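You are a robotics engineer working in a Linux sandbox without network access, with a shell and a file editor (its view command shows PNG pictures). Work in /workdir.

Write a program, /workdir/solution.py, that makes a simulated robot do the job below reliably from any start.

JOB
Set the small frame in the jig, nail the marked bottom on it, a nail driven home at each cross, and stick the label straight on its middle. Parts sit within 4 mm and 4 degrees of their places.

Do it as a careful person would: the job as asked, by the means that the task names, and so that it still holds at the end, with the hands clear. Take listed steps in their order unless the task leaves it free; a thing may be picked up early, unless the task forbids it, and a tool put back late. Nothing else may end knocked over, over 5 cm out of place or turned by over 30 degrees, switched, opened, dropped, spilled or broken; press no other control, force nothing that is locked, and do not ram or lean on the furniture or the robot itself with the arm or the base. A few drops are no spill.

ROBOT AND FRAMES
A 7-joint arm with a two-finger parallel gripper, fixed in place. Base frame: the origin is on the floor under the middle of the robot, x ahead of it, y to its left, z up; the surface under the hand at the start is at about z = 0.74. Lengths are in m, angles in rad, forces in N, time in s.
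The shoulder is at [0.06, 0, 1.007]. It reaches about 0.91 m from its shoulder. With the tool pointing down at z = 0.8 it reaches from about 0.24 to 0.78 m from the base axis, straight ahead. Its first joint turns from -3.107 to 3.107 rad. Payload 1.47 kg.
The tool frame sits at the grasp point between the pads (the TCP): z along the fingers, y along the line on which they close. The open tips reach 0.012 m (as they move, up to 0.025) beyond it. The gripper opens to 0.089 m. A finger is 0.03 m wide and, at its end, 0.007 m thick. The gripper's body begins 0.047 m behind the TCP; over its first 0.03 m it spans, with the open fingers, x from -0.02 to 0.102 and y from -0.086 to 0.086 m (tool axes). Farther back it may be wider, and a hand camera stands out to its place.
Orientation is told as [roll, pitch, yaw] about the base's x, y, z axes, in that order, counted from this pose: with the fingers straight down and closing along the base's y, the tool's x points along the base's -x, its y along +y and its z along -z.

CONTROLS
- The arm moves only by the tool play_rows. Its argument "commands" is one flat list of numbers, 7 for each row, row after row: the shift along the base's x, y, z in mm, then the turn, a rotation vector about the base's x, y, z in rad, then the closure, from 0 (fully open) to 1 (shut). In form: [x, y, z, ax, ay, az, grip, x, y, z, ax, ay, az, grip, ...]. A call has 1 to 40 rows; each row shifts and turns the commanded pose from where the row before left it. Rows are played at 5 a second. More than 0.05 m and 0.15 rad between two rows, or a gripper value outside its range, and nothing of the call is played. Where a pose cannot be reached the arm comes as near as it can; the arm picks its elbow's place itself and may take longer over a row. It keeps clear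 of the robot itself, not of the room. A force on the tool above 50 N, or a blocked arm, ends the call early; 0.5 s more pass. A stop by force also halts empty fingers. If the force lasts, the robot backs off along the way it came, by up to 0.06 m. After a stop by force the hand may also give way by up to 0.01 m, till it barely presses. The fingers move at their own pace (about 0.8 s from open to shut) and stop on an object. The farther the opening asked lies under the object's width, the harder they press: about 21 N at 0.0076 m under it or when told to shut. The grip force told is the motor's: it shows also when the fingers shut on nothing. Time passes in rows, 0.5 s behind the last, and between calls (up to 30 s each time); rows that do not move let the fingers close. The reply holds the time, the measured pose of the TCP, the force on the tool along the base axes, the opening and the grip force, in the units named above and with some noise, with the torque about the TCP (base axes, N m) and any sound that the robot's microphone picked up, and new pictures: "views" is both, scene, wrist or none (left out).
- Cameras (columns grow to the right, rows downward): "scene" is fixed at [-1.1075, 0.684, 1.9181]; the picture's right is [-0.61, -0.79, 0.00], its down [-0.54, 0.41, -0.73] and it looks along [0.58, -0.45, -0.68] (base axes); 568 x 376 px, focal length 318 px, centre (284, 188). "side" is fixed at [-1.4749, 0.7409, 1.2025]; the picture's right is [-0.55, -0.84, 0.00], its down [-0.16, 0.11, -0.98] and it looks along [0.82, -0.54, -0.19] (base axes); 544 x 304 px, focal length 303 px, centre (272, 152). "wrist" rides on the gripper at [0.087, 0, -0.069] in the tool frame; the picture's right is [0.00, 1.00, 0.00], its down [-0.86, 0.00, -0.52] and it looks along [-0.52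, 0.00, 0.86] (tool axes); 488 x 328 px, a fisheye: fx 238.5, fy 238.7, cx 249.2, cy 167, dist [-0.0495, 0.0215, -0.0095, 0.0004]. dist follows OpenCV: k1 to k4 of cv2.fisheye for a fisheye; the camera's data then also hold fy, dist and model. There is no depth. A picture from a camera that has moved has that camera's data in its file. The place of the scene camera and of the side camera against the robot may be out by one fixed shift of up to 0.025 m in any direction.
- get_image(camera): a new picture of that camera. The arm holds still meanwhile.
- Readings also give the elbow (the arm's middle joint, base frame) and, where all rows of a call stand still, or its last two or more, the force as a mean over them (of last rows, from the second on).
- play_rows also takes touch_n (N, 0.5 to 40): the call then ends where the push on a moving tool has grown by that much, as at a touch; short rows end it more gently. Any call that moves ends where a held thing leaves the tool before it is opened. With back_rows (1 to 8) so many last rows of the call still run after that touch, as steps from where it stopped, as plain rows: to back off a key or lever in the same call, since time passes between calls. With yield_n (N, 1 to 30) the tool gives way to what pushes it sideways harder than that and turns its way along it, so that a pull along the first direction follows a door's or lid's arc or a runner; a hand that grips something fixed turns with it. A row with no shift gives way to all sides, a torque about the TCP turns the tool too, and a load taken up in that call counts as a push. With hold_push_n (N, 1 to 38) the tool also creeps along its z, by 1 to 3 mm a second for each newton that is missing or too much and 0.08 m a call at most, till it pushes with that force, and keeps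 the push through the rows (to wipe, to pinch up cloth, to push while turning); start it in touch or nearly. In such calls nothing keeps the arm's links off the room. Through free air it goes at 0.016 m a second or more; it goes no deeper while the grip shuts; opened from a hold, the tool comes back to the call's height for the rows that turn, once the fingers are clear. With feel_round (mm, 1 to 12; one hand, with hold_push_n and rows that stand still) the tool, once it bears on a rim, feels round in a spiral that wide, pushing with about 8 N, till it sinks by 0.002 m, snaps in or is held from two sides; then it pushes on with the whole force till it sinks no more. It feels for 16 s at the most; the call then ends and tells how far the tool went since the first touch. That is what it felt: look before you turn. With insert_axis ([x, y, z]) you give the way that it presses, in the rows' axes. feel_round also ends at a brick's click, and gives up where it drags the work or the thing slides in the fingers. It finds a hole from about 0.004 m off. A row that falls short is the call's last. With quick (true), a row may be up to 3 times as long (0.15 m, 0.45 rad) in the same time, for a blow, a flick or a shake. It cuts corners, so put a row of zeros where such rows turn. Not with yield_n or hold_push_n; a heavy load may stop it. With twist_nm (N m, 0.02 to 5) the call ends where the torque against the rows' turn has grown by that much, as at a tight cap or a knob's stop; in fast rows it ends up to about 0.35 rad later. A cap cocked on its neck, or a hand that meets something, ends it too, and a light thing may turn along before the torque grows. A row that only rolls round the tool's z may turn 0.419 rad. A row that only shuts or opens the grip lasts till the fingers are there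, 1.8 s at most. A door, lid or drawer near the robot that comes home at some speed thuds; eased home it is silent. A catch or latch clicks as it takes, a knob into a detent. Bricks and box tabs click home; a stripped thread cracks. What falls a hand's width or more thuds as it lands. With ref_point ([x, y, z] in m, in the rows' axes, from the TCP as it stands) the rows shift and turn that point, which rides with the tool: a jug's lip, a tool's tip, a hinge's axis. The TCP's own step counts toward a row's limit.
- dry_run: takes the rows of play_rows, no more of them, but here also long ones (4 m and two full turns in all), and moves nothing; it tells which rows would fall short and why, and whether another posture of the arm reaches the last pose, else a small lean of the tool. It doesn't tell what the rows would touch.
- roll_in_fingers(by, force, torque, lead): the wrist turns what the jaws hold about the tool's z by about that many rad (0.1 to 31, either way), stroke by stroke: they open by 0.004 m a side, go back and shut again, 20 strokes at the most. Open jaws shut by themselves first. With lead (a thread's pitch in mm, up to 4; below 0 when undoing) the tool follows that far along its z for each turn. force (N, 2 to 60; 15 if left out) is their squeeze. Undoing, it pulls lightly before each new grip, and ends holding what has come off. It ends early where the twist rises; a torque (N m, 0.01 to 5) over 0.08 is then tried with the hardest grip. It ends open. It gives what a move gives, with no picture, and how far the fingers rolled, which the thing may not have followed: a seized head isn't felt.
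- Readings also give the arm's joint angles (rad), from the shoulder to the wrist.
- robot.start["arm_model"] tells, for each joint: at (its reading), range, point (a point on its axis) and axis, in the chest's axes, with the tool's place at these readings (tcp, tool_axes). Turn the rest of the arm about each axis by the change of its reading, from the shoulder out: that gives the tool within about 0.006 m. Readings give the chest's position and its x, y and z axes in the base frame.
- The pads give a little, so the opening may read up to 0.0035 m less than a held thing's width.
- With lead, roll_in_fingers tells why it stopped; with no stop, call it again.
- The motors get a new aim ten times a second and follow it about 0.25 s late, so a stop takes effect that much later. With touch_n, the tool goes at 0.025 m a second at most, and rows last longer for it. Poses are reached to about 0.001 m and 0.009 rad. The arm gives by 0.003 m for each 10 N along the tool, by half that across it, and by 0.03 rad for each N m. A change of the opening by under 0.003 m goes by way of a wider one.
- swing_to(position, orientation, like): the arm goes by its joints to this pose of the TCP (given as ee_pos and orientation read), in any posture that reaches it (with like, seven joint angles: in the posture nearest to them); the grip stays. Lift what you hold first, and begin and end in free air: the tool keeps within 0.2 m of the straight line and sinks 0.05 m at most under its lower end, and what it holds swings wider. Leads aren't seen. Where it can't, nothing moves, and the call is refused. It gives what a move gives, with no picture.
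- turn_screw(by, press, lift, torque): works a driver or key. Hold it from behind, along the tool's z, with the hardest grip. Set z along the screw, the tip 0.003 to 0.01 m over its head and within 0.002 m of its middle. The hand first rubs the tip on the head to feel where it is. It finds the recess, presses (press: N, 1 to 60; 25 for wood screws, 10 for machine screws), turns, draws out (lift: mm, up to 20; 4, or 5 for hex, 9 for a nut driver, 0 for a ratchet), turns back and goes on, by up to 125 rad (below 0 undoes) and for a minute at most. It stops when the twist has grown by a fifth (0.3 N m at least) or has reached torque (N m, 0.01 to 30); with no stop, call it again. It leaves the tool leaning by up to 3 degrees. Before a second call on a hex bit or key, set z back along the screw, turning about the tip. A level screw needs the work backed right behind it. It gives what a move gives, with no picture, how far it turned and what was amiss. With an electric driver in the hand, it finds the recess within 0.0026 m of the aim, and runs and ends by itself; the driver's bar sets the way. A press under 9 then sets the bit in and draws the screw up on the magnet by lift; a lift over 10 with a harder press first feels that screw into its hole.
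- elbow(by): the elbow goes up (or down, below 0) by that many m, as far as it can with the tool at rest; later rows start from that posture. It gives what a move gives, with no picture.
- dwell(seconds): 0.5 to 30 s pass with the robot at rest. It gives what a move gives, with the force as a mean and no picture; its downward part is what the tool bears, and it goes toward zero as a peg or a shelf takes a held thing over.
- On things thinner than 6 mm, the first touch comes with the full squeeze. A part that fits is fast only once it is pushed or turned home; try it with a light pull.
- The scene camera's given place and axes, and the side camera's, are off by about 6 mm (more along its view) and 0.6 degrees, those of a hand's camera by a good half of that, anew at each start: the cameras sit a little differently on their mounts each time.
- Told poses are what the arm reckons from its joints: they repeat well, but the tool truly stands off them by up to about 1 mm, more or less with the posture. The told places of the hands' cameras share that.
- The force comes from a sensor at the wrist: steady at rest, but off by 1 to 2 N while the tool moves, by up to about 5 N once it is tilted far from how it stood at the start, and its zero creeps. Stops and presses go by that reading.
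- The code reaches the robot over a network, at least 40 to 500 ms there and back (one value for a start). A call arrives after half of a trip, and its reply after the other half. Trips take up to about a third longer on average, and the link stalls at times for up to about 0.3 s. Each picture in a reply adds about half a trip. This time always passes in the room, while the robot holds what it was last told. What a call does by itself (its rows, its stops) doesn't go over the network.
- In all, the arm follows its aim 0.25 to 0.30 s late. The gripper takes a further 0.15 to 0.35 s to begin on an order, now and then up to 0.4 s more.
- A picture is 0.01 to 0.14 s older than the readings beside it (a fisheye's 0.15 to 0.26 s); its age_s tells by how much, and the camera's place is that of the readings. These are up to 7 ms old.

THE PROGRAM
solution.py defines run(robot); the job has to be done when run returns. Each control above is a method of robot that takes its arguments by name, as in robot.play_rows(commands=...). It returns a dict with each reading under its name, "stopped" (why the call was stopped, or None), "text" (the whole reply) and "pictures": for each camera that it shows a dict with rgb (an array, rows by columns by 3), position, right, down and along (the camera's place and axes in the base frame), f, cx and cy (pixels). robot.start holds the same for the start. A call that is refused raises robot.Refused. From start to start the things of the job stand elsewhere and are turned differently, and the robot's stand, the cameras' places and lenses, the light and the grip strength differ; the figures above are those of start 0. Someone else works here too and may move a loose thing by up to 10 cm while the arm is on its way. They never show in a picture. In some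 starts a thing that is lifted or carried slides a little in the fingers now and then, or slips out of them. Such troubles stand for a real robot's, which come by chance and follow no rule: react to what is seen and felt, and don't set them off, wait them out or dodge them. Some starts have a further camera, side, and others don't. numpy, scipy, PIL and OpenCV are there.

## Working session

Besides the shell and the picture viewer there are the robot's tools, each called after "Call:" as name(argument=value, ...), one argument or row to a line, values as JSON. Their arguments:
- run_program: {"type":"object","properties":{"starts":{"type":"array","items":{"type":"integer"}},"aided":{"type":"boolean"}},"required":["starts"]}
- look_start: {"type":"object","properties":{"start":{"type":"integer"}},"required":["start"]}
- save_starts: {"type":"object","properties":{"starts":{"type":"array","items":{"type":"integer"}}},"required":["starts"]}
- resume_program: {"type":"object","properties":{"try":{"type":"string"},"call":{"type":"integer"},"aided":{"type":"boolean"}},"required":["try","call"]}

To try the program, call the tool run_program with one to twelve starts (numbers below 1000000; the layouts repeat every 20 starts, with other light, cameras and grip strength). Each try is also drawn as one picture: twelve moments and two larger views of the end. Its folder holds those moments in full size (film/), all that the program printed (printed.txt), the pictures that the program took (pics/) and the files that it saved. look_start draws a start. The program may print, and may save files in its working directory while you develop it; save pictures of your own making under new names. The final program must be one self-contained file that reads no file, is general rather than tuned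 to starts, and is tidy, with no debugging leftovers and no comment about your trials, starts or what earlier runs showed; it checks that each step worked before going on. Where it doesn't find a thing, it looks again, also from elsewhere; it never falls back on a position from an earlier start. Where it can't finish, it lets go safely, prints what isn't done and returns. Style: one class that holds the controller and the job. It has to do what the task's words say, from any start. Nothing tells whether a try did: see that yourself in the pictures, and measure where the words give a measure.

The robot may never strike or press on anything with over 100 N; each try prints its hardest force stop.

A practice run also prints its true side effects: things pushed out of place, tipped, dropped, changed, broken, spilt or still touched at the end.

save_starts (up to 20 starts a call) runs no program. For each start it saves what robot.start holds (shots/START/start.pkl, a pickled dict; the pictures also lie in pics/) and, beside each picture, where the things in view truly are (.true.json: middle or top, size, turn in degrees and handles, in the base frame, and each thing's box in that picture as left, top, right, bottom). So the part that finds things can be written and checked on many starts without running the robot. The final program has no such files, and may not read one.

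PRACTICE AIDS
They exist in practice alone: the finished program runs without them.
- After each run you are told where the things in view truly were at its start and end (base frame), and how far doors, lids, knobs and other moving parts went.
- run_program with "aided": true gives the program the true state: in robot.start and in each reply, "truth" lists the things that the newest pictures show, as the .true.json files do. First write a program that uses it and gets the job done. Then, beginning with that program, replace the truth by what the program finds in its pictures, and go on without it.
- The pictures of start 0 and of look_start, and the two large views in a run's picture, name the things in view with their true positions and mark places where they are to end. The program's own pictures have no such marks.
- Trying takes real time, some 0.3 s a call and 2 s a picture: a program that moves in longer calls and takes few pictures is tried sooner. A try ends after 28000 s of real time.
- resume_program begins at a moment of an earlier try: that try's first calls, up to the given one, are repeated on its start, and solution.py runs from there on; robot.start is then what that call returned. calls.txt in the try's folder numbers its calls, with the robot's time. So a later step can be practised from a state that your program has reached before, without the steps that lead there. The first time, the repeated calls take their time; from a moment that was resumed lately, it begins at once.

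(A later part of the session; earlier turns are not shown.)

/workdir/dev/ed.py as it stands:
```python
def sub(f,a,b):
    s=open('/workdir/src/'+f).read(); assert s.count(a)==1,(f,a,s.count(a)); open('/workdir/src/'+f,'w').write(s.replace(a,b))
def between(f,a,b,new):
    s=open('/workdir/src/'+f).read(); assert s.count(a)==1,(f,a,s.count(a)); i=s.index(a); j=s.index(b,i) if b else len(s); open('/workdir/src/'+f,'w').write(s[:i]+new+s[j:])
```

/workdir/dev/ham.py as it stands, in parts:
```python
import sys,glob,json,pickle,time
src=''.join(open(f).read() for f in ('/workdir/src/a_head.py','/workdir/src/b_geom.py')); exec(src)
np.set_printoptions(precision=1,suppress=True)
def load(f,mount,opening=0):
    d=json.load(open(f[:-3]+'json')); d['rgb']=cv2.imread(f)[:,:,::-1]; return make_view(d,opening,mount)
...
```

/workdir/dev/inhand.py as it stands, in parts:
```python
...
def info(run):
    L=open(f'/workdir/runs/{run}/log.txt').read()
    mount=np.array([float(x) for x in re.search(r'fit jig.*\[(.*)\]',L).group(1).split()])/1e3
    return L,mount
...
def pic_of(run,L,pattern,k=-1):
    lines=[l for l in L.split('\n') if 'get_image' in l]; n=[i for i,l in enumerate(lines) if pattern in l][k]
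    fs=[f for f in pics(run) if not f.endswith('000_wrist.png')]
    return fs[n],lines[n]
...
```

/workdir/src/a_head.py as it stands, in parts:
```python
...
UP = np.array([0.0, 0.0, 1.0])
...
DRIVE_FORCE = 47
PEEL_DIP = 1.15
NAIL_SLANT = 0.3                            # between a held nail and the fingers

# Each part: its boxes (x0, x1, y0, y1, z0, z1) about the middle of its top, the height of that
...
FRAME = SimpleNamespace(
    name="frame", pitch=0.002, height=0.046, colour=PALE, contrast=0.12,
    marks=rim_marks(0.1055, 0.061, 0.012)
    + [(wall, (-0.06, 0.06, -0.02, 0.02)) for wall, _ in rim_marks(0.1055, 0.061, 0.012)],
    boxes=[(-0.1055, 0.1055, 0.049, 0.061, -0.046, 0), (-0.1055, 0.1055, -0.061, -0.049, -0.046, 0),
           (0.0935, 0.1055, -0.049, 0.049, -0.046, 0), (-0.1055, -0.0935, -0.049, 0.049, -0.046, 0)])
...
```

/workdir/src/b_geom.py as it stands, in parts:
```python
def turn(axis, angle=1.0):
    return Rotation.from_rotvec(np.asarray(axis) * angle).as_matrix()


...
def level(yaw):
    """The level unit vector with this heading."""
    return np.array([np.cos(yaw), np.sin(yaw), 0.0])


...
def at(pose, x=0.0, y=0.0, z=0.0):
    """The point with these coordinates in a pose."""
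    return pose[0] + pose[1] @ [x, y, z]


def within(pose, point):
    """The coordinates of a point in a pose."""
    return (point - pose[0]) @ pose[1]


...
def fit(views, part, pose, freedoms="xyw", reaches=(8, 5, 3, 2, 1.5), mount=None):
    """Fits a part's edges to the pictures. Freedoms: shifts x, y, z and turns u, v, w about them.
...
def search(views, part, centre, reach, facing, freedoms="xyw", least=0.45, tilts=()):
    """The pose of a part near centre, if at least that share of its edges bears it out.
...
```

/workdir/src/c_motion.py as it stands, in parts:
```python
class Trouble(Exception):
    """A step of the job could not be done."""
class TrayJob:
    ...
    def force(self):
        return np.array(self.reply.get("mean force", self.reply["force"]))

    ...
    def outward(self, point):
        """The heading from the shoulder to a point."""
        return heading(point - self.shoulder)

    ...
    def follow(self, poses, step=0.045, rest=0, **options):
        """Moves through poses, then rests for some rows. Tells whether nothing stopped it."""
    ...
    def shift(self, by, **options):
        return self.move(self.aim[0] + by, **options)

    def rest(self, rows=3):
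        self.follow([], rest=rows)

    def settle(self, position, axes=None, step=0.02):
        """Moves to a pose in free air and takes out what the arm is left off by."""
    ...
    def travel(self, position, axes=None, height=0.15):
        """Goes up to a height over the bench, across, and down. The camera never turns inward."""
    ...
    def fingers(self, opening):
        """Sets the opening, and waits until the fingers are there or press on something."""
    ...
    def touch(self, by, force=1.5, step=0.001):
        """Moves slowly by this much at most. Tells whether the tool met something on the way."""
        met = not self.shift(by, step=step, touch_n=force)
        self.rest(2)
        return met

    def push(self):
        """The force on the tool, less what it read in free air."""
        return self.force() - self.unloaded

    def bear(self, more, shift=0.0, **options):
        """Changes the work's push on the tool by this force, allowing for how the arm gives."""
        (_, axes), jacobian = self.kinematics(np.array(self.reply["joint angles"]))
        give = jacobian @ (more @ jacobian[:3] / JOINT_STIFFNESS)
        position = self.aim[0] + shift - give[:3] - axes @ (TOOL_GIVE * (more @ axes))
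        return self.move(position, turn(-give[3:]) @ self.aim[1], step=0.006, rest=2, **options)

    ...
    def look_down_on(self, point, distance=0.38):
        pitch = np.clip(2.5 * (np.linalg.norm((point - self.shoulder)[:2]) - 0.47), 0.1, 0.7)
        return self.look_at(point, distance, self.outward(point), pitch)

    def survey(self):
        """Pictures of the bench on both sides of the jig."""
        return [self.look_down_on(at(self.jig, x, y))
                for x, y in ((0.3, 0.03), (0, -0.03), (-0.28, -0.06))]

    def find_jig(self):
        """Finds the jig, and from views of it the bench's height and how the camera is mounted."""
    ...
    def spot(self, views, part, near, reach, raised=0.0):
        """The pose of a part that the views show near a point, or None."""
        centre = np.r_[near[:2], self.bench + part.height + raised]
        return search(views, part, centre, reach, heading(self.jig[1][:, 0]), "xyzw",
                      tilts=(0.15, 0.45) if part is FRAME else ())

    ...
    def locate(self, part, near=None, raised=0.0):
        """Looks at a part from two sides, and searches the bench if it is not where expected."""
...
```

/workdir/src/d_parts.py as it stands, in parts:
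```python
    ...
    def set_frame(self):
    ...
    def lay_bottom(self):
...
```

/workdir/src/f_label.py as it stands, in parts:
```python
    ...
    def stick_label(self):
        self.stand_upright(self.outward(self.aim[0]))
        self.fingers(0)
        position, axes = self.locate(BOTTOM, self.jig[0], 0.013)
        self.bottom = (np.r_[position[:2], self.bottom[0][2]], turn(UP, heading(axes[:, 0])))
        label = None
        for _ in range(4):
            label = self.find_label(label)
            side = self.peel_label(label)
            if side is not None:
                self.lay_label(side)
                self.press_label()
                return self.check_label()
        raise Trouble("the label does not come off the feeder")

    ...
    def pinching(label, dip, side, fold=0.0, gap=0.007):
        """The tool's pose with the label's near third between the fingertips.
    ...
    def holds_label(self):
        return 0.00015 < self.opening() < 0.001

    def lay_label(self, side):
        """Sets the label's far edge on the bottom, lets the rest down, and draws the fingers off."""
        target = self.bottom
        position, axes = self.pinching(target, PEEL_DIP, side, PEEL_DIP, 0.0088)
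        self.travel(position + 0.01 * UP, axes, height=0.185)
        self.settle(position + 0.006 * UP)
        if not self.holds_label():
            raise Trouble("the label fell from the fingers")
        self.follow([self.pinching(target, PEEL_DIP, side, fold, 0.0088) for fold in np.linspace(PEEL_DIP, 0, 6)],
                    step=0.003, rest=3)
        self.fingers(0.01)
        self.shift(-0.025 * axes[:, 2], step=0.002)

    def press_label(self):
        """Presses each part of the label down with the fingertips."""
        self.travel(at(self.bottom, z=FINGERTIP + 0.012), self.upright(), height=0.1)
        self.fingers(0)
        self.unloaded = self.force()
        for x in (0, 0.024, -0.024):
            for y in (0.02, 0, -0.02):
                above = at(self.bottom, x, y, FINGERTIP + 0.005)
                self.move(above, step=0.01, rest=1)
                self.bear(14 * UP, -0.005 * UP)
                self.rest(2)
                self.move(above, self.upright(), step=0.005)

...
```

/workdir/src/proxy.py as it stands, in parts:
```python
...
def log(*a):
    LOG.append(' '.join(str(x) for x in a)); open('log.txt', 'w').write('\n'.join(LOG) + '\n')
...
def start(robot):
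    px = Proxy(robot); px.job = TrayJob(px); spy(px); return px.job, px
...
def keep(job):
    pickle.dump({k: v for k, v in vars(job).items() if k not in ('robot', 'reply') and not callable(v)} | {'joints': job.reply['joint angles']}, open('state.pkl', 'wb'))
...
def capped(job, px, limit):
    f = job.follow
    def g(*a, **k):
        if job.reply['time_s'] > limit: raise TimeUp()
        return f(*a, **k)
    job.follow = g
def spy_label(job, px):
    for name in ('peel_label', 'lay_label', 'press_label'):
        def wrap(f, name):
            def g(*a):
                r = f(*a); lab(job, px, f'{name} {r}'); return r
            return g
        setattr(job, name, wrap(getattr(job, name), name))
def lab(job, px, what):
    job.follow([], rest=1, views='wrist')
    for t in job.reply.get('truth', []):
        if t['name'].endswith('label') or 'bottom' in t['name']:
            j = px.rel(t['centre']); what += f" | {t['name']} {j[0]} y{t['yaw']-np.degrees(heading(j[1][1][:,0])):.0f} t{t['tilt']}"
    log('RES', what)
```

```bash
cd /workdir; ls runs | tail -30; for s in 11 1006 1002 1004 1007 1008 1009 1017 19; do echo "== $s"; grep -n "lay_label\|RES peel\|RES press_label\|RES   label" runs/093_start$s/log.txt | cut -c1-200 | cut -d: -f2- | sed 's/<stick_label//; s/<g//'; done
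```

```text
092_start15
092_start16
092_start18
092_start19
092_start260
092_start5
093_start1001
093_start1002
093_start1003
093_start1004
093_start1006
093_start1007
093_start1008
093_start1009
093_start1017
093_start11
093_start19
093_start260
094_start1000
094_start1001
094_start1003
094_start1005
094_start1006
094_start1010
094_start1012
094_start1013
094_start1014
094_start1015
094_start11
094_start260
== 11
RES peel_label 1 | marked bottom (1.1,-2.1,801.0) y1 t0 | paper label (281.0,89.9,856.0) y-27 t42
753 lay_label t1122 T(1.2,-1.7,881.1) F(-1.0,0.1,-0.3) w0.4 g24
754 lay_label t1123 T(1.1,-1.5,876.9) F(-0.5,-0.2,0.5) w0.4 g23
755 lay_label t1129 T(1.2,-24.8,835.7) F(0.1,-0.3,4.6) w0.4 g24
756 lay_label t1130 T(0.9,-24.9,834.1) F(-0.4,-0.6,2.2) w10.1 g0
757 lay_label t1131 T(0.9,-24.9,834.1) F(-0.5,-0.3,0.3) w10.1 g0
758 lay_label t1134 T(0.8,-35.6,857.2) F(-0.6,-0.3,0.4) w10.1 g0
RES lay_label None | marked bottom (1.1,-1.1,801.0) y1 t0 | paper label (-0.9,-12.1,823.0) y3 t38
RES press_label None | marked bottom (1.1,-2.1,801.0) y1 t0 | paper label (11.1,-68.1,827.0) y232 t2
RES   label [ 1.9323 -3.7178  0.    ] 2.3579149979421206 0.0755813953488372
== 1006
RES peel_label -1 | marked bottom (1.8,-1.4,801.0) y-0 t0 | paper label (282.6,109.5,858.0) y4 t36
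771 lay_label t1117 T(0.7,-0.5,881.2) F(-0.2,-0.3,0.1) w0.4 g23
772 lay_label t1118 T(0.8,-0.2,876.9) F(-0.0,-0.4,0.4) w0.4 g22
773 lay_label t1124 T(0.9,-23.9,836.2) F(-0.4,-0.3,3.5) w0.4 g23
774 lay_label t1125 T(0.9,-24.6,834.0) F(-0.1,-0.2,1.6) w10.0 g0
775 lay_label t1126 T(0.9,-24.6,834.2) F(-0.1,-0.4,0.3) w10.0 g0
776 lay_label t1130 T(0.4,-35.1,856.7) F(0.1,-0.4,0.1) w10.0 g0
RES lay_label None | marked bottom (1.8,-1.4,801.0) y-0 t0 | paper label (-0.3,-9.1,823.0) y3 t38
RES press_label None | marked bottom (1.1,-0.7,801.0) y-0 t0 | paper label (1.8,12.8,805.0) y-0 t0
RES   label [0.9177 2.4491 0.    ] 0.04735127727742797 0.5058139534883721
== 1002
RES peel_label -1 | marked bottom (0.5,-0.5,801.0) y-0 t0 | paper label (313.8,97.6,858.0) y14 t38
739 lay_label t1141 T(0.4,-0.8,880.2) F(-0.9,0.5,-0.8) w0.5 g24
740 lay_label t1142 T(0.3,-0.8,876.1) F(-0.7,0.2,-0.7) w0.5 g23
741 lay_label t1148 T(1.0,-24.1,834.7) F(-0.9,0.3,2.1) w0.5 g24
742 lay_label t1149 T(1.2,-24.4,833.3) F(-0.9,0.3,0.5) w9.9 g0
743 lay_label t1151 T(1.0,-24.2,833.6) F(-0.7,0.2,-0.7) w9.9 g0
744 lay_label t1154 T(-0.1,-35.1,856.5) F(-0.7,0.3,-0.5) w9.9 g0
RES lay_label None | marked bottom (0.5,-0.5,801.0) y-0 t0 | paper label (1.9,-0.5,804.0) y-0 t0
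RES press_label None | marked bottom (1.2,0.2,801.0) y-0 t0 | paper label (1.2,0.2,804.0) y-0 t0
RES   label [ 3.2627 -2.2116  0.    ] 0.3988466367151234 0.48255813953488375
== 1004
RES peel_label -1 | marked bottom (1.2,-0.4,801.0) y-0 t0 | paper label (265.7,73.0,859.0) y-16 t30
730 lay_label t1296 T(0.9,-1.1,880.1) F(0.0,0.7,-0.1) w0.4 g23
731 lay_label t1297 T(0.5,-0.8,875.9) F(-0.3,0.8,0.2) w0.4 g22
732 lay_label t1303 T(0.7,-24.4,835.1) F(1.1,0.9,2.5) w0.4 g22
733 lay_label t1305 T(0.7,-24.5,833.9) F(0.7,0.7,1.7) w10.1 g0
734 lay_label t1306 T(0.7,-24.7,833.7) F(-0.2,0.5,0.2) w10.1 g0
735 lay_label t1310 T(0.2,-35.6,856.8) F(-0.3,1.0,0.3) w10.1 g0
RES lay_label None | marked bottom (1.2,-0.4,801.0) y-0 t0 | paper label (0.5,0.3,804.0) y-0 t0
RES press_label None | marked bottom (0.5,0.3,801.0) y-0 t0 | paper label (1.2,1.0,804.0) y-0 t0
RES   label [0.0515 1.9803 0.    ] -0.24325179425005553 0.7267441860465116
== 1007
RES peel_label 1 | marked bottom (1.7,0.2,801.0) y-0 t0 | paper label (278.2,62.8,859.0) y-33 t32
721 lay_label t1277 T(0.9,-0.7,880.6) F(-0.1,0.6,-0.7) w0.3 g24
722 lay_label t1279 T(1.1,-0.6,876.7) F(-0.4,0.1,-0.3) w0.3 g24
723 lay_label t1285 T(1.1,-23.7,836.5) F(-0.2,-0.2,4.3) w0.3 g24
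724 lay_label t1287 T(1.2,-23.8,834.2) F(-0.2,-0.2,0.8) w9.9 g0
725 lay_label t1288 T(1.2,-23.8,834.1) F(-0.3,-0.1,-0.5) w9.9 g0
726 lay_label t1292 T(1.3,-35.1,857.6) F(-0.1,0.1,-0.6) w9.9 g0
RES lay_label None | marked bottom (1.7,0.2,801.0) y-0 t0 | paper label (1.7,1.7,804.0) y-0 t0
RES press_label None | marked bottom (1.7,1.7,801.0) y-0 t0 | paper label (1.0,2.4,804.0) y-0 t0
RES   label [-0.4603  0.5336  0.    ] 3.2565475876722445 0.5465116279069767
== 1008
RES peel_label -1 | marked bottom (1.1,0.6,801.0) y0 t0 | paper label (270.0,45.0,862.0) y-11 t26
747 lay_label t1199 T(1.0,-0.7,880.2) F(-1.2,-0.4,-0.4) w0.3 g16
748 lay_label t1200 T(1.1,-0.6,876.1) F(-0.7,-0.5,-0.2) w0.3 g17
749 lay_label t1206 T(1.3,-24.4,835.6) F(-0.3,-1.1,3.9) w0.3 g16
750 lay_label t1208 T(1.3,-24.5,835.5) F(-1.1,-0.3,-0.2) w10.0 g0
751 lay_label t1210 T(1.3,-24.4,835.5) F(-0.9,-0.4,-0.3) w10.0 g0
752 lay_label t1213 T(0.7,-35.2,856.8) F(-0.6,-0.2,-0.3) w10.0 g0
RES lay_label None | marked bottom (1.1,0.6,801.0) y0 t0 | paper label (-0.9,0.6,804.0) y0 t0
RES press_label None | marked bottom (1.1,0.6,801.0) y0 t0 | paper label (-0.9,0.6,804.0) y0 t0
RES   label [ 0.8363 -1.9102  0.    ] -0.13849803169236474 0.47674418604651164
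== 1009
RES peel_label -1 | marked bottom (2.3,0.7,801.0) y-0 t0 | paper label (314.3,37.3,861.0) y14 t23
769 lay_label t1271 T(1.2,-0.2,881.2) F(-0.0,1.3,1.2) w0.3 g15
770 lay_label t1273 T(1.2,0.1,876.7) F(-0.2,0.9,1.5) w0.3 g16
771 lay_label t1279 T(1.1,-23.6,836.3) F(-1.2,-1.5,6.8) w0.3 g16
772 lay_label t1281 T(1.1,-23.7,836.3) F(0.2,1.1,1.4) w10.1 g0
773 lay_label t1282 T(1.0,-23.7,836.2) F(0.2,0.9,1.2) w10.1 g0
774 lay_label t1286 T(1.4,-34.4,856.9) F(0.1,1.1,1.3) w10.1 g0
RES lay_label None | marked bottom (2.3,0.7,801.0) y-0 t0 | paper label (0.3,0.7,804.0) y-0 t0
RES press_label None | marked bottom (2.3,0.7,801.0) y-0 t0 | paper label (0.3,1.7,804.0) y-0 t0
RES   label [-2.1328  1.1124  0.    ] 0.1755913886662385 0.9941860465116279
== 1017
RES peel_label -1 | marked bottom (2.0,-0.5,801.0) y-0 t0 | paper label (251.0,48.8,859.0) y-14 t31
742 lay_label t1128 T(1.5,-0.7,880.1) F(0.3,0.6,-0.7) w0.3 g24
743 lay_label t1130 T(1.4,-0.6,875.9) F(0.2,0.4,-0.3) w0.3 g23
744 lay_label t1136 T(1.6,-23.6,834.1) F(0.5,-0.1,1.4) w0.3 g24
745 lay_label t1137 T(1.9,-24.3,833.6) F(0.5,0.7,0.4) w9.9 g0
746 lay_label t1138 T(1.8,-24.2,833.7) F(0.2,0.2,-0.2) w9.9 g0
747 lay_label t1142 T(1.7,-35.1,857.5) F(0.6,0.4,-0.8) w9.9 g0
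RES lay_label None | marked bottom (1.3,0.2,801.0) y-0 t0 | paper label (1.3,0.2,805.0) y-0 t0
RES press_label None | marked bottom (1.3,0.2,801.0) y-0 t0 | paper label (1.3,0.2,804.0) y-0 t0
RES   label [ 2.7821 -1.3769  0.    ] -0.049492353964328675 0.47674418604651164
== 19
RES peel_label 1 | marked bottom (0.6,-0.1,801.0) y-0 t0 | paper label (248.2,104.4,852.0) y-21 t62
781 lay_label t1208 T(0.5,-1.1,880.4) F(0.0,0.7,0.5) w0.4 g24
782 lay_label t1210 T(0.5,-0.8,876.4) F(0.2,0.5,0.8) w0.4 g23
783 lay_label t1216 T(0.6,-23.9,834.7) F(0.5,-0.1,2.7) w0.4 g24
784 lay_label t1217 T(0.8,-25.0,833.6) F(0.0,1.0,1.3) w10.1 g0
785 lay_label t1218 T(0.7,-24.9,833.7) F(0.1,0.2,0.3) w10.1 g0
786 lay_label t1221 T(1.1,-35.3,857.1) F(-0.1,0.1,0.6) w10.1 g0
RES lay_label None | marked bottom (0.6,-0.1,801.0) y-0 t0 | paper label (-0.1,0.6,804.0) y-0 t0
RES press_label None | marked bottom (1.4,0.6,801.0) y-0 t0 | paper label (-0.1,0.6,804.0) y-0 t0
RES   label [-3.0843 -2.0309  0.    ] 0.05395137056766092 0.47674418604651164
```

```bash
cd /workdir; ls runs/093_start11 runs/093_start11/pics | tail -32; ls runs/093_start1006/pics | tail -20; sed -n '750,762p' runs/093_start11/calls.txt | cut -c1-200; for s in 1000 1010 1015 1001; do echo == $s; grep RES runs/094_start$s/log.txt | cut -c1-190; done
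```

```text
416_wrist.json
416_wrist.png
420_wrist.json
420_wrist.png
472_wrist.json
472_wrist.png
476_wrist.json
476_wrist.png
478_wrist.json
478_wrist.png
480_wrist.json
480_wrist.png
771_wrist.json
771_wrist.png
773_wrist.json
773_wrist.png
779_wrist.json
779_wrist.png
781_wrist.json
781_wrist.png
785_wrist.json
785_wrist.png
811_wrist.json
811_wrist.png
818_wrist.json
818_wrist.png
859_wrist.json
859_wrist.png
861_wrist.json
861_wrist.png
863_wrist.json
863_wrist.png
782_wrist.json
782_wrist.png
784_wrist.json
784_wrist.png
790_wrist.json
790_wrist.png
792_wrist.json
792_wrist.png
796_wrist.json
796_wrist.png
829_wrist.json
829_wrist.png
836_wrist.json
836_wrist.png
877_wrist.json
877_wrist.png
879_wrist.json
879_wrist.png
881_wrist.json
881_wrist.png
750 1115.4 s play_rows
751 1117.7 s play_rows
752 1118.5 s play_rows
753 1121.5 s play_rows
754 1122.8 s play_rows
755 1128.7 s play_rows
756 1130.0 s play_rows
757 1131.1 s play_rows
758 1134.4 s play_rows
759 1135.3 s play_rows
760 1139.8 s play_rows
761 1145.5 s play_rows
762 1146.6 s play_rows
== 1000
RES parts 110 209.3
RES peel_label -1 | marked bottom (1.4,0.0,801.0) y-0 t0 | paper label (327.6,120.5,859.0) y17 t32
RES above slack 0 | marked bottom (1.4,0.0,801.0) y-0 t0 | paper label (1.5,24.1,841.0) y-0 t42
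RES folded F[ 0.5126 -0.9424  3.5   ] | marked bottom (1.4,0.0,801.0) y-0 t0 | paper label (1.5,5.7,813.0) y-0 t0
RES pulled False F[ 0.206   0.2467 -0.87  ] | marked bottom (0.7,-2.1,804.0) y-0 t2 | paper label (1.4,4.3,816.0) y-0 t2
RES above slack 0.002 | marked bottom (0.0,14.2,838.0) y-0 t37 | paper label (1.5,24.1,844.0) y-0 t37
RES folded F[-0.9964  3.9    -2.66  ] | marked bottom (0.0,1.5,801.0) y-0 t0 | paper label (1.5,7.1,814.0) y-0 t0
RES pulled True F[-0.0571 14.8213 -7.01  ] | marked bottom (0.7,0.7,801.0) y-0 t0 | paper label (1.5,7.1,814.0) y-0 t0
RES opened | marked bottom (0.7,0.7,801.0) y-0 t0 | paper label (0.7,5.0,812.0) y-1 t0
RES off | marked bottom (0.0,-7.0,801.0) y-1 t0 | paper label (1.4,-7.0,804.0) y-1 t0
RES press_label None | marked bottom (0.0,-5.6,801.0) y-1 t0 | paper label (0.7,-4.9,804.0) y-1 t0
RES   label [0.6659 0.5008] [61.6554 71.249 ] 89.43273162841797
RES DONE label 227 409.4
== 1010
RES parts 109 185.9
RES peel_label -1 | marked bottom (-0.8,0.9,801.0) y0 t0 | paper label (279.9,123.3,860.0) y-5 t31
RES above slack 0.0015 | marked bottom (-0.8,0.9,801.0) y0 t0 | paper label (-2.9,25.6,844.0) y1 t41
RES folded F[ 0.3534 -0.0297  0.17  ] | marked bottom (-0.0,0.1,801.0) y0 t0 | paper label (-1.5,5.8,814.0) y1 t2
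RES pulled False F[ 0.5386  0.2949 -1.15  ] | marked bottom (-0.0,-1.3,805.0) y0 t4 | paper label (-1.5,4.4,817.0) y1 t6
RES above slack 0.002 | marked bottom (-0.8,0.9,801.0) y0 t0 | paper label (-1.5,25.6,842.0) y0 t44
RES folded F[-0.0293 -0.2686  0.24  ] | marked bottom (-0.8,0.9,801.0) y0 t0 | paper label (-1.5,5.8,814.0) y1 t1
RES pulled False F[-0.1069 -0.2046 -0.95  ] | marked bottom (-0.8,-2.0,805.0) y0 t3 | paper label (-0.8,3.7,817.0) y1 t3
RES above slack 0.004 | marked bottom (-0.8,24.9,840.0) y0 t24 | paper label (-1.5,31.3,848.0) y1 t24
RES folded F[-0.544   0.1223  0.14  ] | marked bottom (-0.8,0.9,802.0) y0 t1 | paper label (-2.2,6.5,814.0) y0 t1
RES pulled False F[-0.6569  0.1935 -0.47  ] | marked bottom (-1.5,-1.3,806.0) y0 t5 | paper label (-1.5,4.4,818.0) y0 t5
RES opened | marked bottom (-0.8,10.8,832.0) y0 t31 | paper label (-2.2,20.7,837.0) y0 t31
RES off | marked bottom (-0.8,-0.6,801.0) y0 t0 | paper label (-2.2,-0.6,804.0) y1 t0
RES press_label None | marked bottom (-1.5,0.1,801.0) y0 t0 | paper label (-2.2,-0.6,804.0) y1 t0
RES   label [-0.7498 -0.5215] [71.1088 60.8191] 0.6160598993301392
RES DONE label 235 379.1
== 1015
RES parts 110 203.6
RES peel_label 1 | marked bottom (-0.2,0.5,801.0) y0 t0 | paper label (277.8,38.7,858.0) y-13 t35
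RES above slack 0.0015 | marked bottom (-0.2,0.5,801.0) y0 t0 | paper label (-2.2,24.5,842.0) y0 t45
RES folded F[ 0.15 -0.26  0.89] | marked bottom (-1.2,-0.5,801.0) y0 t0 | paper label (-2.2,6.5,813.0) y0 t0
RES pulled False F[-0.06 -0.19 -1.1 ] | marked bottom (-1.2,-1.5,805.0) y0 t4 | paper label (-2.2,4.5,817.0) y0 t4
RES above slack 0.002 | marked bottom (-1.2,22.5,839.0) y0 t26 | paper label (-2.2,29.5,847.0) y0 t26
RES folded F[0.02 0.06 1.5 ] | marked bottom (-0.2,-0.5,801.0) y0 t0 | paper label (-2.2,5.5,814.0) y0 t0
RES pulled False F[ 0.44 -0.51  0.  ] | marked bottom (-0.2,-3.5,805.0) y0 t4 | paper label (-1.2,3.5,817.0) y0 t4
RES above slack 0.004 | marked bottom (-1.2,14.5,838.0) y0 t38 | paper label (-2.2,24.5,845.0) y0 t38
RES folded F[-3.8094  8.1503 -6.08  ] | marked bottom (-1.2,0.5,801.0) y0 t0 | paper label (-3.2,7.5,814.0) y0 t0
RES pulled True F[ -3.7287  19.8303 -10.02  ] | marked bottom (-1.2,0.5,801.0) y0 t0 | paper label (-3.2,6.5,813.0) y0 t0
RES opened | marked bottom (-1.2,0.5,801.0) y0 t0 | paper label (-3.2,4.5,812.0) y0 t0
RES off | marked bottom (-1.2,-5.5,801.0) y1 t0 | paper label (-2.2,-4.5,804.0) y1 t0
RES press_label None | marked bottom (-1.2,-4.5,801.0) y1 t0 | paper label (-3.2,-4.5,804.0) y1 t0
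RES   label [-1.5  0.5] [61. 71.] 90.0
RES DONE label 234 411.6
== 1001
RES parts 112 197.3
RES peel_label -1 | marked bottom (0.2,1.1,801.0) y0 t0 | paper label (336.1,133.5,861.0) y22 t29
RES above slack 0 | marked bottom (0.2,1.1,801.0) y0 t0 | paper label (1.6,26.6,842.0) y0 t37
RES folded F[ 0.2357 -0.9257  3.95  ] | marked bottom (0.9,0.4,801.0) y0 t0 | paper label (0.9,7.5,813.0) y0 t0
RES pulled False F[-0.0008  0.3394 -0.51  ] | marked bottom (0.9,-1.0,803.0) y0 t2 | paper label (1.6,5.4,815.0) y0 t2
RES TROUBLE Trouble('the arm does not reach where it has to go')
```

```bash
cd /workdir; ls runs/094_start1000/pics | tail -40 | grep png | tr '\n' ' '; ls runs/093_start11/film; cat dev/lab.py | head -30; cat dev/mont.py | head -20; python3 - <<'E'
import json
print(open('/workdir/runs/093_start11/pics/818_wrist.json').read()[:1500])
E
```

```text
118_wrist.png 134_wrist.png 136_wrist.png 143_wrist.png 145_wrist.png 152_wrist.png 154_wrist.png 159_wrist.png 193_wrist.png 197_wrist.png 200_wrist.png 203_wrist.png 207_wrist.png 210_wrist.png 213_wrist.png 216_wrist.png 218_wrist.png 261_wrist.png 264_wrist.png 266_wrist.png 00_0s.png
01_41s.png
02_91s.png
03_129s.png
04_187s.png
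05_293s.png
06_405s.png
07_615s.png
08_719s.png
09_840s.png
10_1033s.png
11_1202s.png
exec(open('/workdir/dev/inhand.py').read().split("if __name__=='__main__':\n  for run")[0])
def outline(views,pose):
    warmth = top_view(views, pose, 0.05, 0.0005)[0] @ WARM
    paper = warmth < (np.median(warmth[:, :10]) + np.median(warmth[80:120, 80:120])) / 2
    contours, _ = cv2.findContours(paper.astype(np.uint8), cv2.RETR_EXTERNAL, cv2.CHAIN_APPROX_NONE)
    return cv2.minAreaRect(max(contours, key=cv2.contourArea))
for d in sorted(glob.glob('/workdir/runs/093*/state.pkl')):
    run=d.split('/')[-2]; L,mount=info(run); s=pickle.load(open(d,'rb')); J=s['jig']
    views=[load(f,mount) for f in pics(run)[-2:]]
    b=fit(views,BOTTOM,s['bottom'],'xyw')[0]; c,sz,a=outline(views,b); print(run,(np.array(c)-100)/2,np.array(sz)/2,round((a+45)%90-45,1),end=' | ')
    calls=[l.split()[0] for l in open(f'/workdir/runs/{run}/calls.txt') if 'get_image' in l]
    lines=L.split('\n'); gi=[i for i,l in enumerate(lines) if 'get_image' in l or re.match('RES (start_nail|lift_by|regrip|peel_l|lay_l|press_l)',l)]
    fs=[f for f in pics(run) if not f.endswith('000_wrist.png')]; assert len(fs)==len(gi),(len(fs),len(gi))
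    for n,i in enumerate(gi):
        for pat,part,op in (('still_lies<peel',LABEL,0.026),('still_lies<take_frame',FRAME,0.034),('still_lies<carry',BOTTOM,0.022)):
            if pat in lines[i]:
                prev=[l for l in lines[:i] if l.startswith('   fit '+part.name)][-1]; m=re.search(r'\((.*)\) y([-\d.]+)',prev); p=np.array(eval(m.group(1)))/1e3
                pose=(at(J,p[0],p[1],p[2]-J[0][2]),J[1]@turn(UP,np.radians(float(m.group(2)))))
                pose=(np.r_[pose[0][:2],s['bench']+LABEL.height],pose[1]) if part is LABEL else pose; v=load(fs[n],mount,op)
                print(part.name[0],*[f"{(q:=fit([v],part,pose,fr,r))[1]:.2f}/{np.linalg.norm(q[0][0]-pose[0])*1e3:.0f}" for fr,r in (('xyw',(8,5,3,2,1.5)),('xyw',(3,2,1.5)),('xyzw',(3,2,1.5)))],end=' ')
    print()
import sys,pickle,numpy as np,cv2
def load(f):
    if f.endswith('.pkl'):
        r=pickle.load(open(f,'rb')); p=r['pictures']; 
        return cv2.cvtColor(np.ascontiguousarray((p.get('wrist') or list(p.values())[0])['rgb']),cv2.COLOR_RGB2BGR)
    return cv2.imread(f)
out=sys.argv[1]; cols=int(sys.argv[2]); sc=float(sys.argv[3]); fs=sys.argv[4:]
ims=[cv2.resize(load(f),None,fx=sc,fy=sc,interpolation=cv2.INTER_CUBIC) for f in fs]
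h=max(a.shape[0] for a in ims);w=max(a.shape[1] for a in ims)
M=np.zeros((h*((len(ims)+cols-1)//cols),w*cols,3),np.uint8)
for k,a in enumerate(ims):
    cv2.putText(a,fs[k].split('/')[-1],(2,12),0,0.45,(0,255,255),1)
    M[k//cols*h:k//cols*h+a.shape[0],k%cols*w:k%cols*w+a.shape[1]]=a
cv2.imwrite(out,M)
{"position": [0.4141, 0.2057, 0.9199], "right": [0.9143, 0.0087, 0.4049], "down": [-0.2014, -0.8575, 0.4734], "along": [0.3513, -0.5144, -0.7823], "f": 238.5, "cx": 249.2, "cy": 167.0, "fy": 238.7, "dist": [-0.0495, 0.0215, -0.0095, 0.0004], "model": "fisheye", "age_s": 0.218}
```

```bash
cd /workdir; R=runs/094_start1000/pics; python3 dev/mont.py dev/o.png 3 1.0 $R/193_wrist.png $R/197_wrist.png $R/200_wrist.png $R/216_wrist.png $R/218_wrist.png runs/093_start11/pics/811_wrist.png runs/093_start11/pics/818_wrist.png runs/093_start1006/pics/829_wrist.png runs/093_start1006/pics/836_wrist.png
```

```text
(no output)
```

View /workdir/dev/o.png

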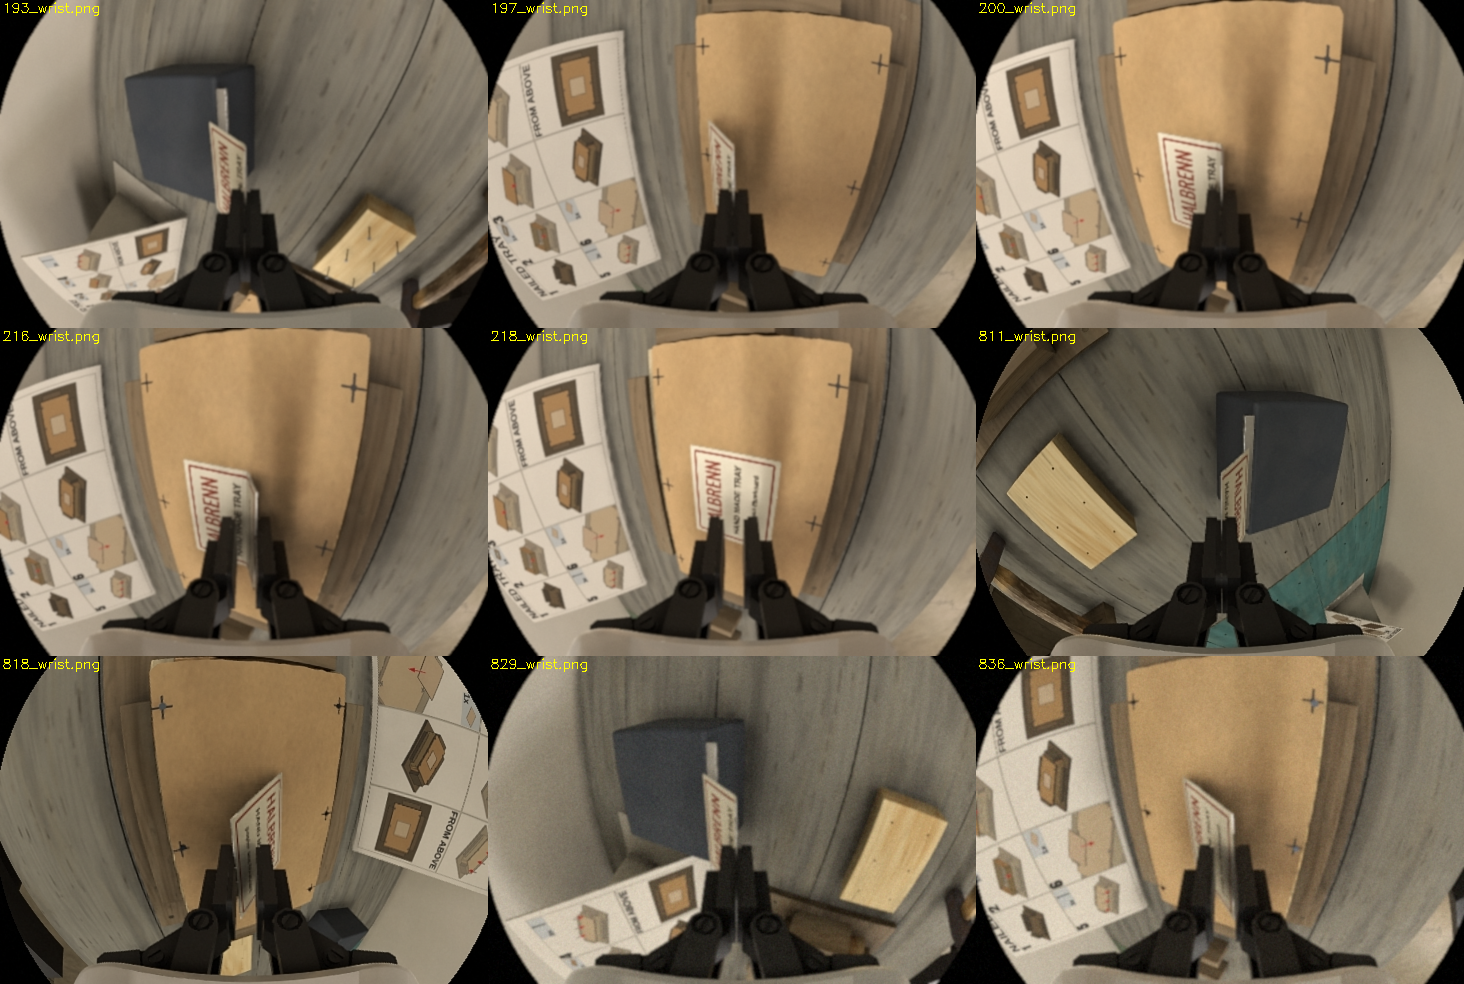

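```bash
cd /workdir; python3 - <<'E'
exec(open('dev/ed.py').read())
between('f_label.py','    def lay_label(self, side):','    def press_label(self):','''    def lay_label(self, side):
        """Sets the label's far edge on the bottom, and lets it down as far as the crease."""
        def holding(dip, fold):
            return self.pinching(self.bottom, dip, side, fold, PEELED_GAP)

        position, axes = holding(PEEL_DIP, PEEL_DIP)
        self.travel(position + 0.01 * UP, axes, height=0.185)
        self.settle(position + 0.006 * UP)
        if not self.holds_label():
            raise Trouble("the label fell from the fingers")
        self.unloaded = self.force()
        self.follow([holding(PEEL_DIP, fold) for fold in np.linspace(PEEL_DIP, 0, 6)]
                    + [holding(dip, 0) for dip in np.linspace(PEEL_DIP, np.pi / 2 + 0.1, 6)], step=0.003, rest=3)

    def release_label(self):
        """Presses the laid part on with the far finger, and then draws the near one off the glue."""
        self.fingers(0.005)
        self.touch(-0.012 * UP, 4, 0.002)
        self.bear((14 - self.push()[2]) * UP)
        self.rest(5)
        self.bear(-self.push(), 0.002 * UP)
        self.fingers(0.026)
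        self.shift(-0.03 * self.bottom[1][:, 1], step=0.003)

''')
sub('f_label.py','''                self.lay_label(side)
''','''                self.lay_label(side)
                self.release_label()
''')
sub('a_head.py','PEEL_DIP = 1.15\n','PEEL_DIP = 1.15\nPEELED_GAP = 0.0088\n')
E
cat > src/t_label.py <<'E'
def run(robot):
    job, px = start(robot); capped(job, px, 700); spy_label(job, px)
    rl = job.release_label
    def release():
        for name in ('fingers', 'touch', 'rest', 'shift'):
            def wrap(f, name):
                def g(*a, **k):
                    top = sys._getframe(1).f_code.co_name == 'release_label'
                    r = f(*a, **k)
                    if top: lab(job, px, f'{name} F{np.round(job.push() @ job.bottom[1], 1)}')
                    return r
                return g
            setattr(job, name, wrap(getattr(job, name), name))
        rl()
    job.release_label = release
    try:
        job.find_jig(); job.set_frame(); job.lay_bottom(); keep(job); log('RES parts', px.n, job.reply['time_s'])
        job.stick_label(); log('RES DONE label', px.n, job.reply['time_s'])
    except (Trouble, TimeUp) as e: log('RES TROUBLE', repr(e))
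E
grep -n "get_image\|search\|take_frame" runs/094_start11/log.txt | tail -24 | cut -c1-200; cat dev/inhand.py | head -30; cat dev/lean2.py
```

```text
64:49 take_frame<set_frame t88 T(-117.3,-59.6,932.1) F(-0.1,0.0,0.1) w34.0 g0
65:50 take_frame<set_frame t94 T(-266.0,-155.2,833.0) F(-0.1,0.2,-0.1) w34.0 g0
66:51 still_lies<take_frame get_image  | frame(-266.9,-100.3,763.0) y180 t0 | bottom(-300.0,59.7,788.0) y0 t0 | label(294.9,121.1,816.0) y-27 t0
68:52 take_frame<set_frame t98 T(-266.1,-154.8,784.2) F(0.1,-0.0,0.1) w34.0 g0
69:53 take_frame<set_frame t99 T(-266.1,-154.8,784.2) F(0.1,0.1,0.1) w12.1 g28
70:54 take_frame<set_frame t100 T(-266.1,-154.8,784.2) F(0.2,0.1,0.2) w12.1 g28
71:55 take_frame<set_frame t104 T(-90.9,-93.9,871.0) F(0.8,0.7,-0.2) w0.0 g22 q[-0.31 -0.2   0.88  2.48  0.22  0.81  1.98] stopped in row 15: the held thing left the tool; the commanded pose is now th
78:62 locate<set_frame get_image  | frame(-177.9,-73.2,794.0) y174 t34 | bottom(-300.0,59.7,788.0) y0 t0 | label(294.9,121.1,816.0) y-27 t0
80:64 locate<set_frame get_image  | frame(-177.9,-73.2,794.0) y174 t34 | bottom(-300.0,59.7,788.0) y0 t0 | label(294.9,121.1,816.0) y-27 t0
98:   search frame None
100:66 survey<locate get_image  | frame(-177.9,-73.2,794.0) y174 t34 | bottom(-300.0,59.7,788.0) y0 t0 | label(294.9,121.1,816.0) y-27 t0
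102:68 survey<locate get_image  | frame(-177.9,-73.2,794.0) y174 t34 | bottom(-300.0,59.7,788.0) y0 t0 | label(294.9,121.1,816.0) y-27 t0
104:70 survey<locate get_image  | frame(-177.9,-73.2,794.0) y174 t34 | bottom(-300.0,59.7,788.0) y0 t0 | label(294.9,121.1,816.0) y-27 t0
131:   search frame (-179.1,-85.9,812.6) y-5.9 t34.1
133:72 locate<set_frame get_image  | frame(-177.9,-73.2,794.0) y174 t34 | bottom(-300.0,59.7,788.0) y0 t0 | label(294.9,121.1,816.0) y-27 t0
135:74 locate<set_frame get_image  | frame(-177.9,-73.2,794.0) y174 t34 | bottom(-300.0,59.7,788.0) y0 t0 | label(294.9,121.1,816.0) y-27 t0
153:   search frame None
155:76 survey<locate get_image  | frame(-177.9,-73.2,794.0) y174 t34 | bottom(-300.0,59.7,788.0) y0 t0 | label(294.9,121.1,816.0) y-27 t0
157:78 survey<locate get_image  | frame(-177.9,-73.2,794.0) y174 t34 | bottom(-300.0,59.7,788.0) y0 t0 | label(294.9,121.1,816.0) y-27 t0
159:80 survey<locate get_image  | frame(-177.9,-73.2,794.0) y174 t34 | bottom(-300.0,59.7,788.0) y0 t0 | label(294.9,121.1,816.0) y-27 t0
186:   search frame (-179.2,-85.9,812.6) y-5.9 t34.1
188:82 locate<set_frame get_image  | frame(-177.9,-73.2,794.0) y174 t34 | bottom(-300.0,59.7,788.0) y0 t0 | label(294.9,121.1,816.0) y-27 t0
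190:84 locate<set_frame get_image  | frame(-177.9,-73.2,794.0) y174 t34 | bottom(-300.0,59.7,788.0) y0 t0 | label(294.9,121.1,816.0) y-27 t0
208:   search frame None
exec(open('/workdir/dev/ham.py').read().split("if __name__")[0])
import re,os
def info(run):
    L=open(f'/workdir/runs/{run}/log.txt').read()
    mount=np.array([float(x) for x in re.search(r'fit jig.*\[(.*)\]',L).group(1).split()])/1e3
    return L,mount
def pics(run):
    return sorted(glob.glob(f'/workdir/runs/{run}/pics/*_wrist.png'))
def pic_of(run,L,pattern,k=-1):
    lines=[l for l in L.split('\n') if 'get_image' in l]; n=[i for i,l in enumerate(lines) if pattern in l][k]
    fs=[f for f in pics(run) if not f.endswith('000_wrist.png')]
    return fs[n],lines[n]
if __name__=='__main__':
  for run in ('093_start1001','093_start1003','093_start1006','093_start1007','093_start1008','091_start4','092_start15','092_start13'):
    L,mount=info(run); f,line=pic_of(run,L,' take_frame<set_frame get_image'); v=load(f,mount,0.012)
    R=v.told[1]@CAMERA_AXES.T; tool=(v.told[0]-R@CAMERA_PLACE,R); d=0.027 if run[2]=='3' else 0.025
    nom=combine(tool,relative((np.array([0,-0.055,FINGERTIP-d]),pointing_down(0)),(np.zeros(3),np.eye(3))))
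    print(run,f[-13:-10])
    for fr,re_ in (('xyzuvw',WIDE_REACHES),('xyzuvw',(4,3,2,1.5)),('xz',(8,5,3,2,1.5))):
        out=''
        for sl in (0,0.006,-0.005):
            p,sh,_=fit([v],FRAME,(nom[0]-sl*UP,nom[1]),fr,re_); o,a=relative(nom,p); out+=f' {o*1e3} {np.degrees(Rotation.from_matrix(a).as_rotvec())} {sh:.2f} |'
        print('  ',fr,len(re_),out)
    if run=='093_start1001':
        p,_,_=fit([v],FRAME,nom,'xyzuvw',WIDE_REACHES); ims=[]
        for q in (nom,p):
            a=cv2.resize(cv2.imread(f),None,fx=2,fy=2,interpolation=cv2.INTER_CUBIC); pts,_=edge_points(FRAME.boxes); ok=in_sight(pts,within(q,v.pose[0]),FRAME.boxes)
            for x in (project(v,q[0]+pts[ok]@q[1].T)+0.5)*2: cv2.circle(a,tuple(int(c) for c in x),1,(0,255,0),-1)
            ims.append(a[:560,100:700])
        cv2.imwrite('/tmp/a.png',np.hstack(ims))
exec(open('/workdir/dev/inhand.py').read().split("if __name__=='__main__':\n  for run")[0])
for run,jig in (('093_start1001',(0.4291,0.458)),('093_start1003',(0.4291,0.3874)),('091_start260',(0.3231,0.4934))):
    L,mount=info(run); J=(np.array([*jig,0.752]),turn(UP,-np.pi/4))
    print(run,pic_of(run,L,'survey<locate')[1][:80])
    for pat,ks,reach,z in (('locate<set_frame',(-2,-1),0.11,0.046),('survey<locate',(-3,-2,-1),0.55,0.034)):
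        views=[load(pic_of(run,L,pat,k)[0],mount) for k in ks]; t=time.time()
        p=search(views,FRAME,at(J,-0.1*('260' in run),0,z),reach,-np.pi/4,'xyzw',tilts=(0.15,0.45))
        print(pat,p and (within(J,at(p,z=-0.023))*1e3+[0,0,752],round(np.degrees(np.arccos(p[1][2,2]))),fit(views,FRAME,p,'xyzuvw',(2,1.5))[1]),round(time.time()-t))
```

```bash
cd /workdir; python3 - <<'E'
exec(open('dev/ed.py').read())
between('c_motion.py','    def locate(self',None,'''    def locate(self, part, near=None, raised=0.0):
        """Looks at a part from two sides, and searches the bench if it is not where expected."""
        for attempt in range(3):
            rough = None
            if near is None or attempt:
                if attempt:
                    self.overview = self.survey()
                rough = self.spot(self.overview, part, self.jig[0], 0.55)
                if rough is None:
                    continue
                near, raised = rough[0], max(0, rough[0][2] - self.bench - part.height)
            target = np.r_[near[:2], self.bench + part.height + raised]
            across = level(self.outward(near) + np.pi / 2)
            views = [self.look_down_on(target + side * across, 0.22) for side in (0.06, -0.06)]
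            pose = self.spot(views, part, near, 0.11, raised)
            if pose is not None:
                return fit(views, part, pose, "xyzuvw", (3, 2, 1.5))[0]
            if rough is not None:
                pose, share, _ = fit(views, part, rough, "xyzuvw")
                if share > 0.6:
                    return pose
        raise Trouble(f"the {part.name} was not found")
''')
E
cat > dev/lean3.py <<'E'
exec(open('/workdir/dev/inhand.py').read().split("if __name__=='__main__':\n  for run")[0])
run='094_start11'; L,mount=info(run)
m=re.search(r'fit jig \((.*)\) y([-\d.]+)',L); print(m.group(0))
c=np.array(eval(m.group(1)))/1e3; yaw=np.radians(float(m.group(2))); J=(c,turn(UP,yaw))
sv=[load(pic_of(run,L,'survey<locate',k)[0],mount) for k in (-3,-2,-1)]
p=search(sv,FRAME,at(J,0,0,0.034),0.55,yaw,'xyzw',tilts=(0.15,0.45)); print(within(J,p[0]))
views=[load(pic_of(run,L,'locate<set_frame',k)[0],mount) for k in (-2,-1)]
q,sh,_=fit(views,FRAME,p,'xyzuvw'); print(within(J,at(q,z=-0.023))*1e3+[0,0,752],np.degrees(np.arccos(q[1][2,2])),sh)
E
bash build.sh t_label.py; head -12 dev/ham.py; python3 dev/lean3.py
```

```text
undefined: []
import sys,glob,json,pickle,time
src=''.join(open(f).read() for f in ('/workdir/src/a_head.py','/workdir/src/b_geom.py')); exec(src)
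np.set_printoptions(precision=1,suppress=True)
def load(f,mount,opening=0):
    d=json.load(open(f[:-3]+'json')); d['rgb']=cv2.imread(f)[:,:,::-1]; return make_view(d,opening,mount)
def overlay(views,part,pose,files,name='/tmp/a.png'):
    ims=[]
    for v,f in zip(views,files):
        a=cv2.resize(cv2.imread(f),None,fx=4,fy=4,interpolation=cv2.INTER_CUBIC); pts,_=edge_points(part.boxes); ok=in_sight(pts,within(pose,v.pose[0]),part.boxes)
        px=(project(v,pose[0]+pts[ok]@pose[1].T)+0.5)*4
        for p in px: cv2.circle(a,tuple(int(x) for x in p),1,(0,255,0),-1)
        c=((project(v,pose[0])+0.5)*4).astype(int); a=cv2.copyMakeBorder(a,250,250,250,250,0); ims.append(a[c[1]:c[1]+500,c[0]:c[0]+500])
fit jig (480.0,123.1,753.5) y-89.7
[-0.2 -0.1  0.1]
[-175.   -73.7  791.9] 34.12146249718898 0.9669811320754716
```

```bash
cd /workdir; grep -l "RES   stray\|stray_nails" runs/*/log.txt | tr '\n' ' '; for f in $(grep -l "stray_nails" runs/09*/log.txt); do echo "== $f"; grep "stray_nails" $f | head -1 | tr '|' '\n' | grep "nail(" | grep -v "t[0-9]$" | tr '\n' ' '; grep "RES   stray\|RES lift_by\|RES regrip\|TROUBLE\|DONE" $f | cut -c1-110 | head -12; done
```

```text
runs/084_start260/log.txt runs/089_start0/log.txt runs/089_start2/log.txt runs/089_start260/log.txt runs/089_start7/log.txt runs/092_start10/log.txt runs/092_start11/log.txt runs/093_start19/log.txt == runs/092_start10/log.txt
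RES   stray (292.2,-170.4,740.2) None
RES   stray (232.1,-166.6,740.2) None
RES   stray (219.6,-162.0,740.2) None
RES   stray (135.5,-51.2,752.2) (132.2,-52.0,752.2)
RES lift_by_head 17 calls t694 -> None w0.0 g22 None
RES   stray (132.2,-52.0,752.2) (131.8,-55.1,752.2)
RES lift_by_head 13 calls t725 -> ok w3.6 g25 (133.6,-53.8,757.0) t87 [0.754, 0.76] hand[ 7.3 -1.3 23.2]
RES regrip_at_edge 17 calls t763 -> ok w3.2 g25 (109.6,-46.7,812.0) t5 [0.798, 0.825] hand[-14.6  -1.1  23.4]
RES   stray (237.3,-171.7,740.2) None
RES   stray (-106.9,-73.7,752.2) None
RES   stray (292.2,-170.4,740.2) None
RES   stray (219.5,-162.5,740.2) None
== runs/092_start11/log.txt
RES   stray (-87.1,71.0,753.6) None
RES   stray (-106.2,70.5,753.6) None
RES   stray (4.9,47.9,804.6) (4.2,60.4,804.6)
RES lift_by_head 17 calls t1060 -> None w0.0 g22 (6.0,45.9,805.0) t88 [0.802, 0.808] hand[  5.9 -14.9  42.4]
RES   stray (4.2,60.4,804.6) (-10.7,60.7,804.6)
RES lift_by_head 17 calls t1092 -> None w0.0 g23 (7.0,43.9,805.0) t88 [0.802, 0.808] hand[-14.7 -13.7  42.8]
RES   stray (-10.7,60.7,804.6) (2.7,60.7,804.6)
RES lift_by_head 18 calls t1124 -> None w0.0 g23 (7.0,43.9,805.0) t88 [0.802, 0.808] hand[-12.1 -15.4  41.8]
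RES   stray (2.7,60.7,804.6) (-7.1,60.7,804.6)
RES lift_by_head 17 calls t1156 -> None w0.0 g23 (7.0,43.9,805.0) t88 [0.802, 0.808] hand[-10.7 -15.1  42.4]
RES   stray (236.2,-171.0,741.6) None
RES   stray (304.6,-171.7,741.6) None
== runs/093_start19/log.txt
RES   stray (-78.1,49.8,804.1) (-76.4,49.7,804.1)
RES lift_by_head 13 calls t263 -> ok w3.2 g25 (-75.7,49.4,809.0) t88 [0.807, 0.812] hand[-5.1  0.6 23.8]
RES regrip_at_edge 17 calls t295 -> ok w3.2 g25 (109.5,-48.3,814.0) t7 [0.801, 0.827] hand[-14.4   0.1  22.9]
RES DONE nails 732 1127.4
RES TROUBLE Trouble('the label does not sit straight on the middle')
```

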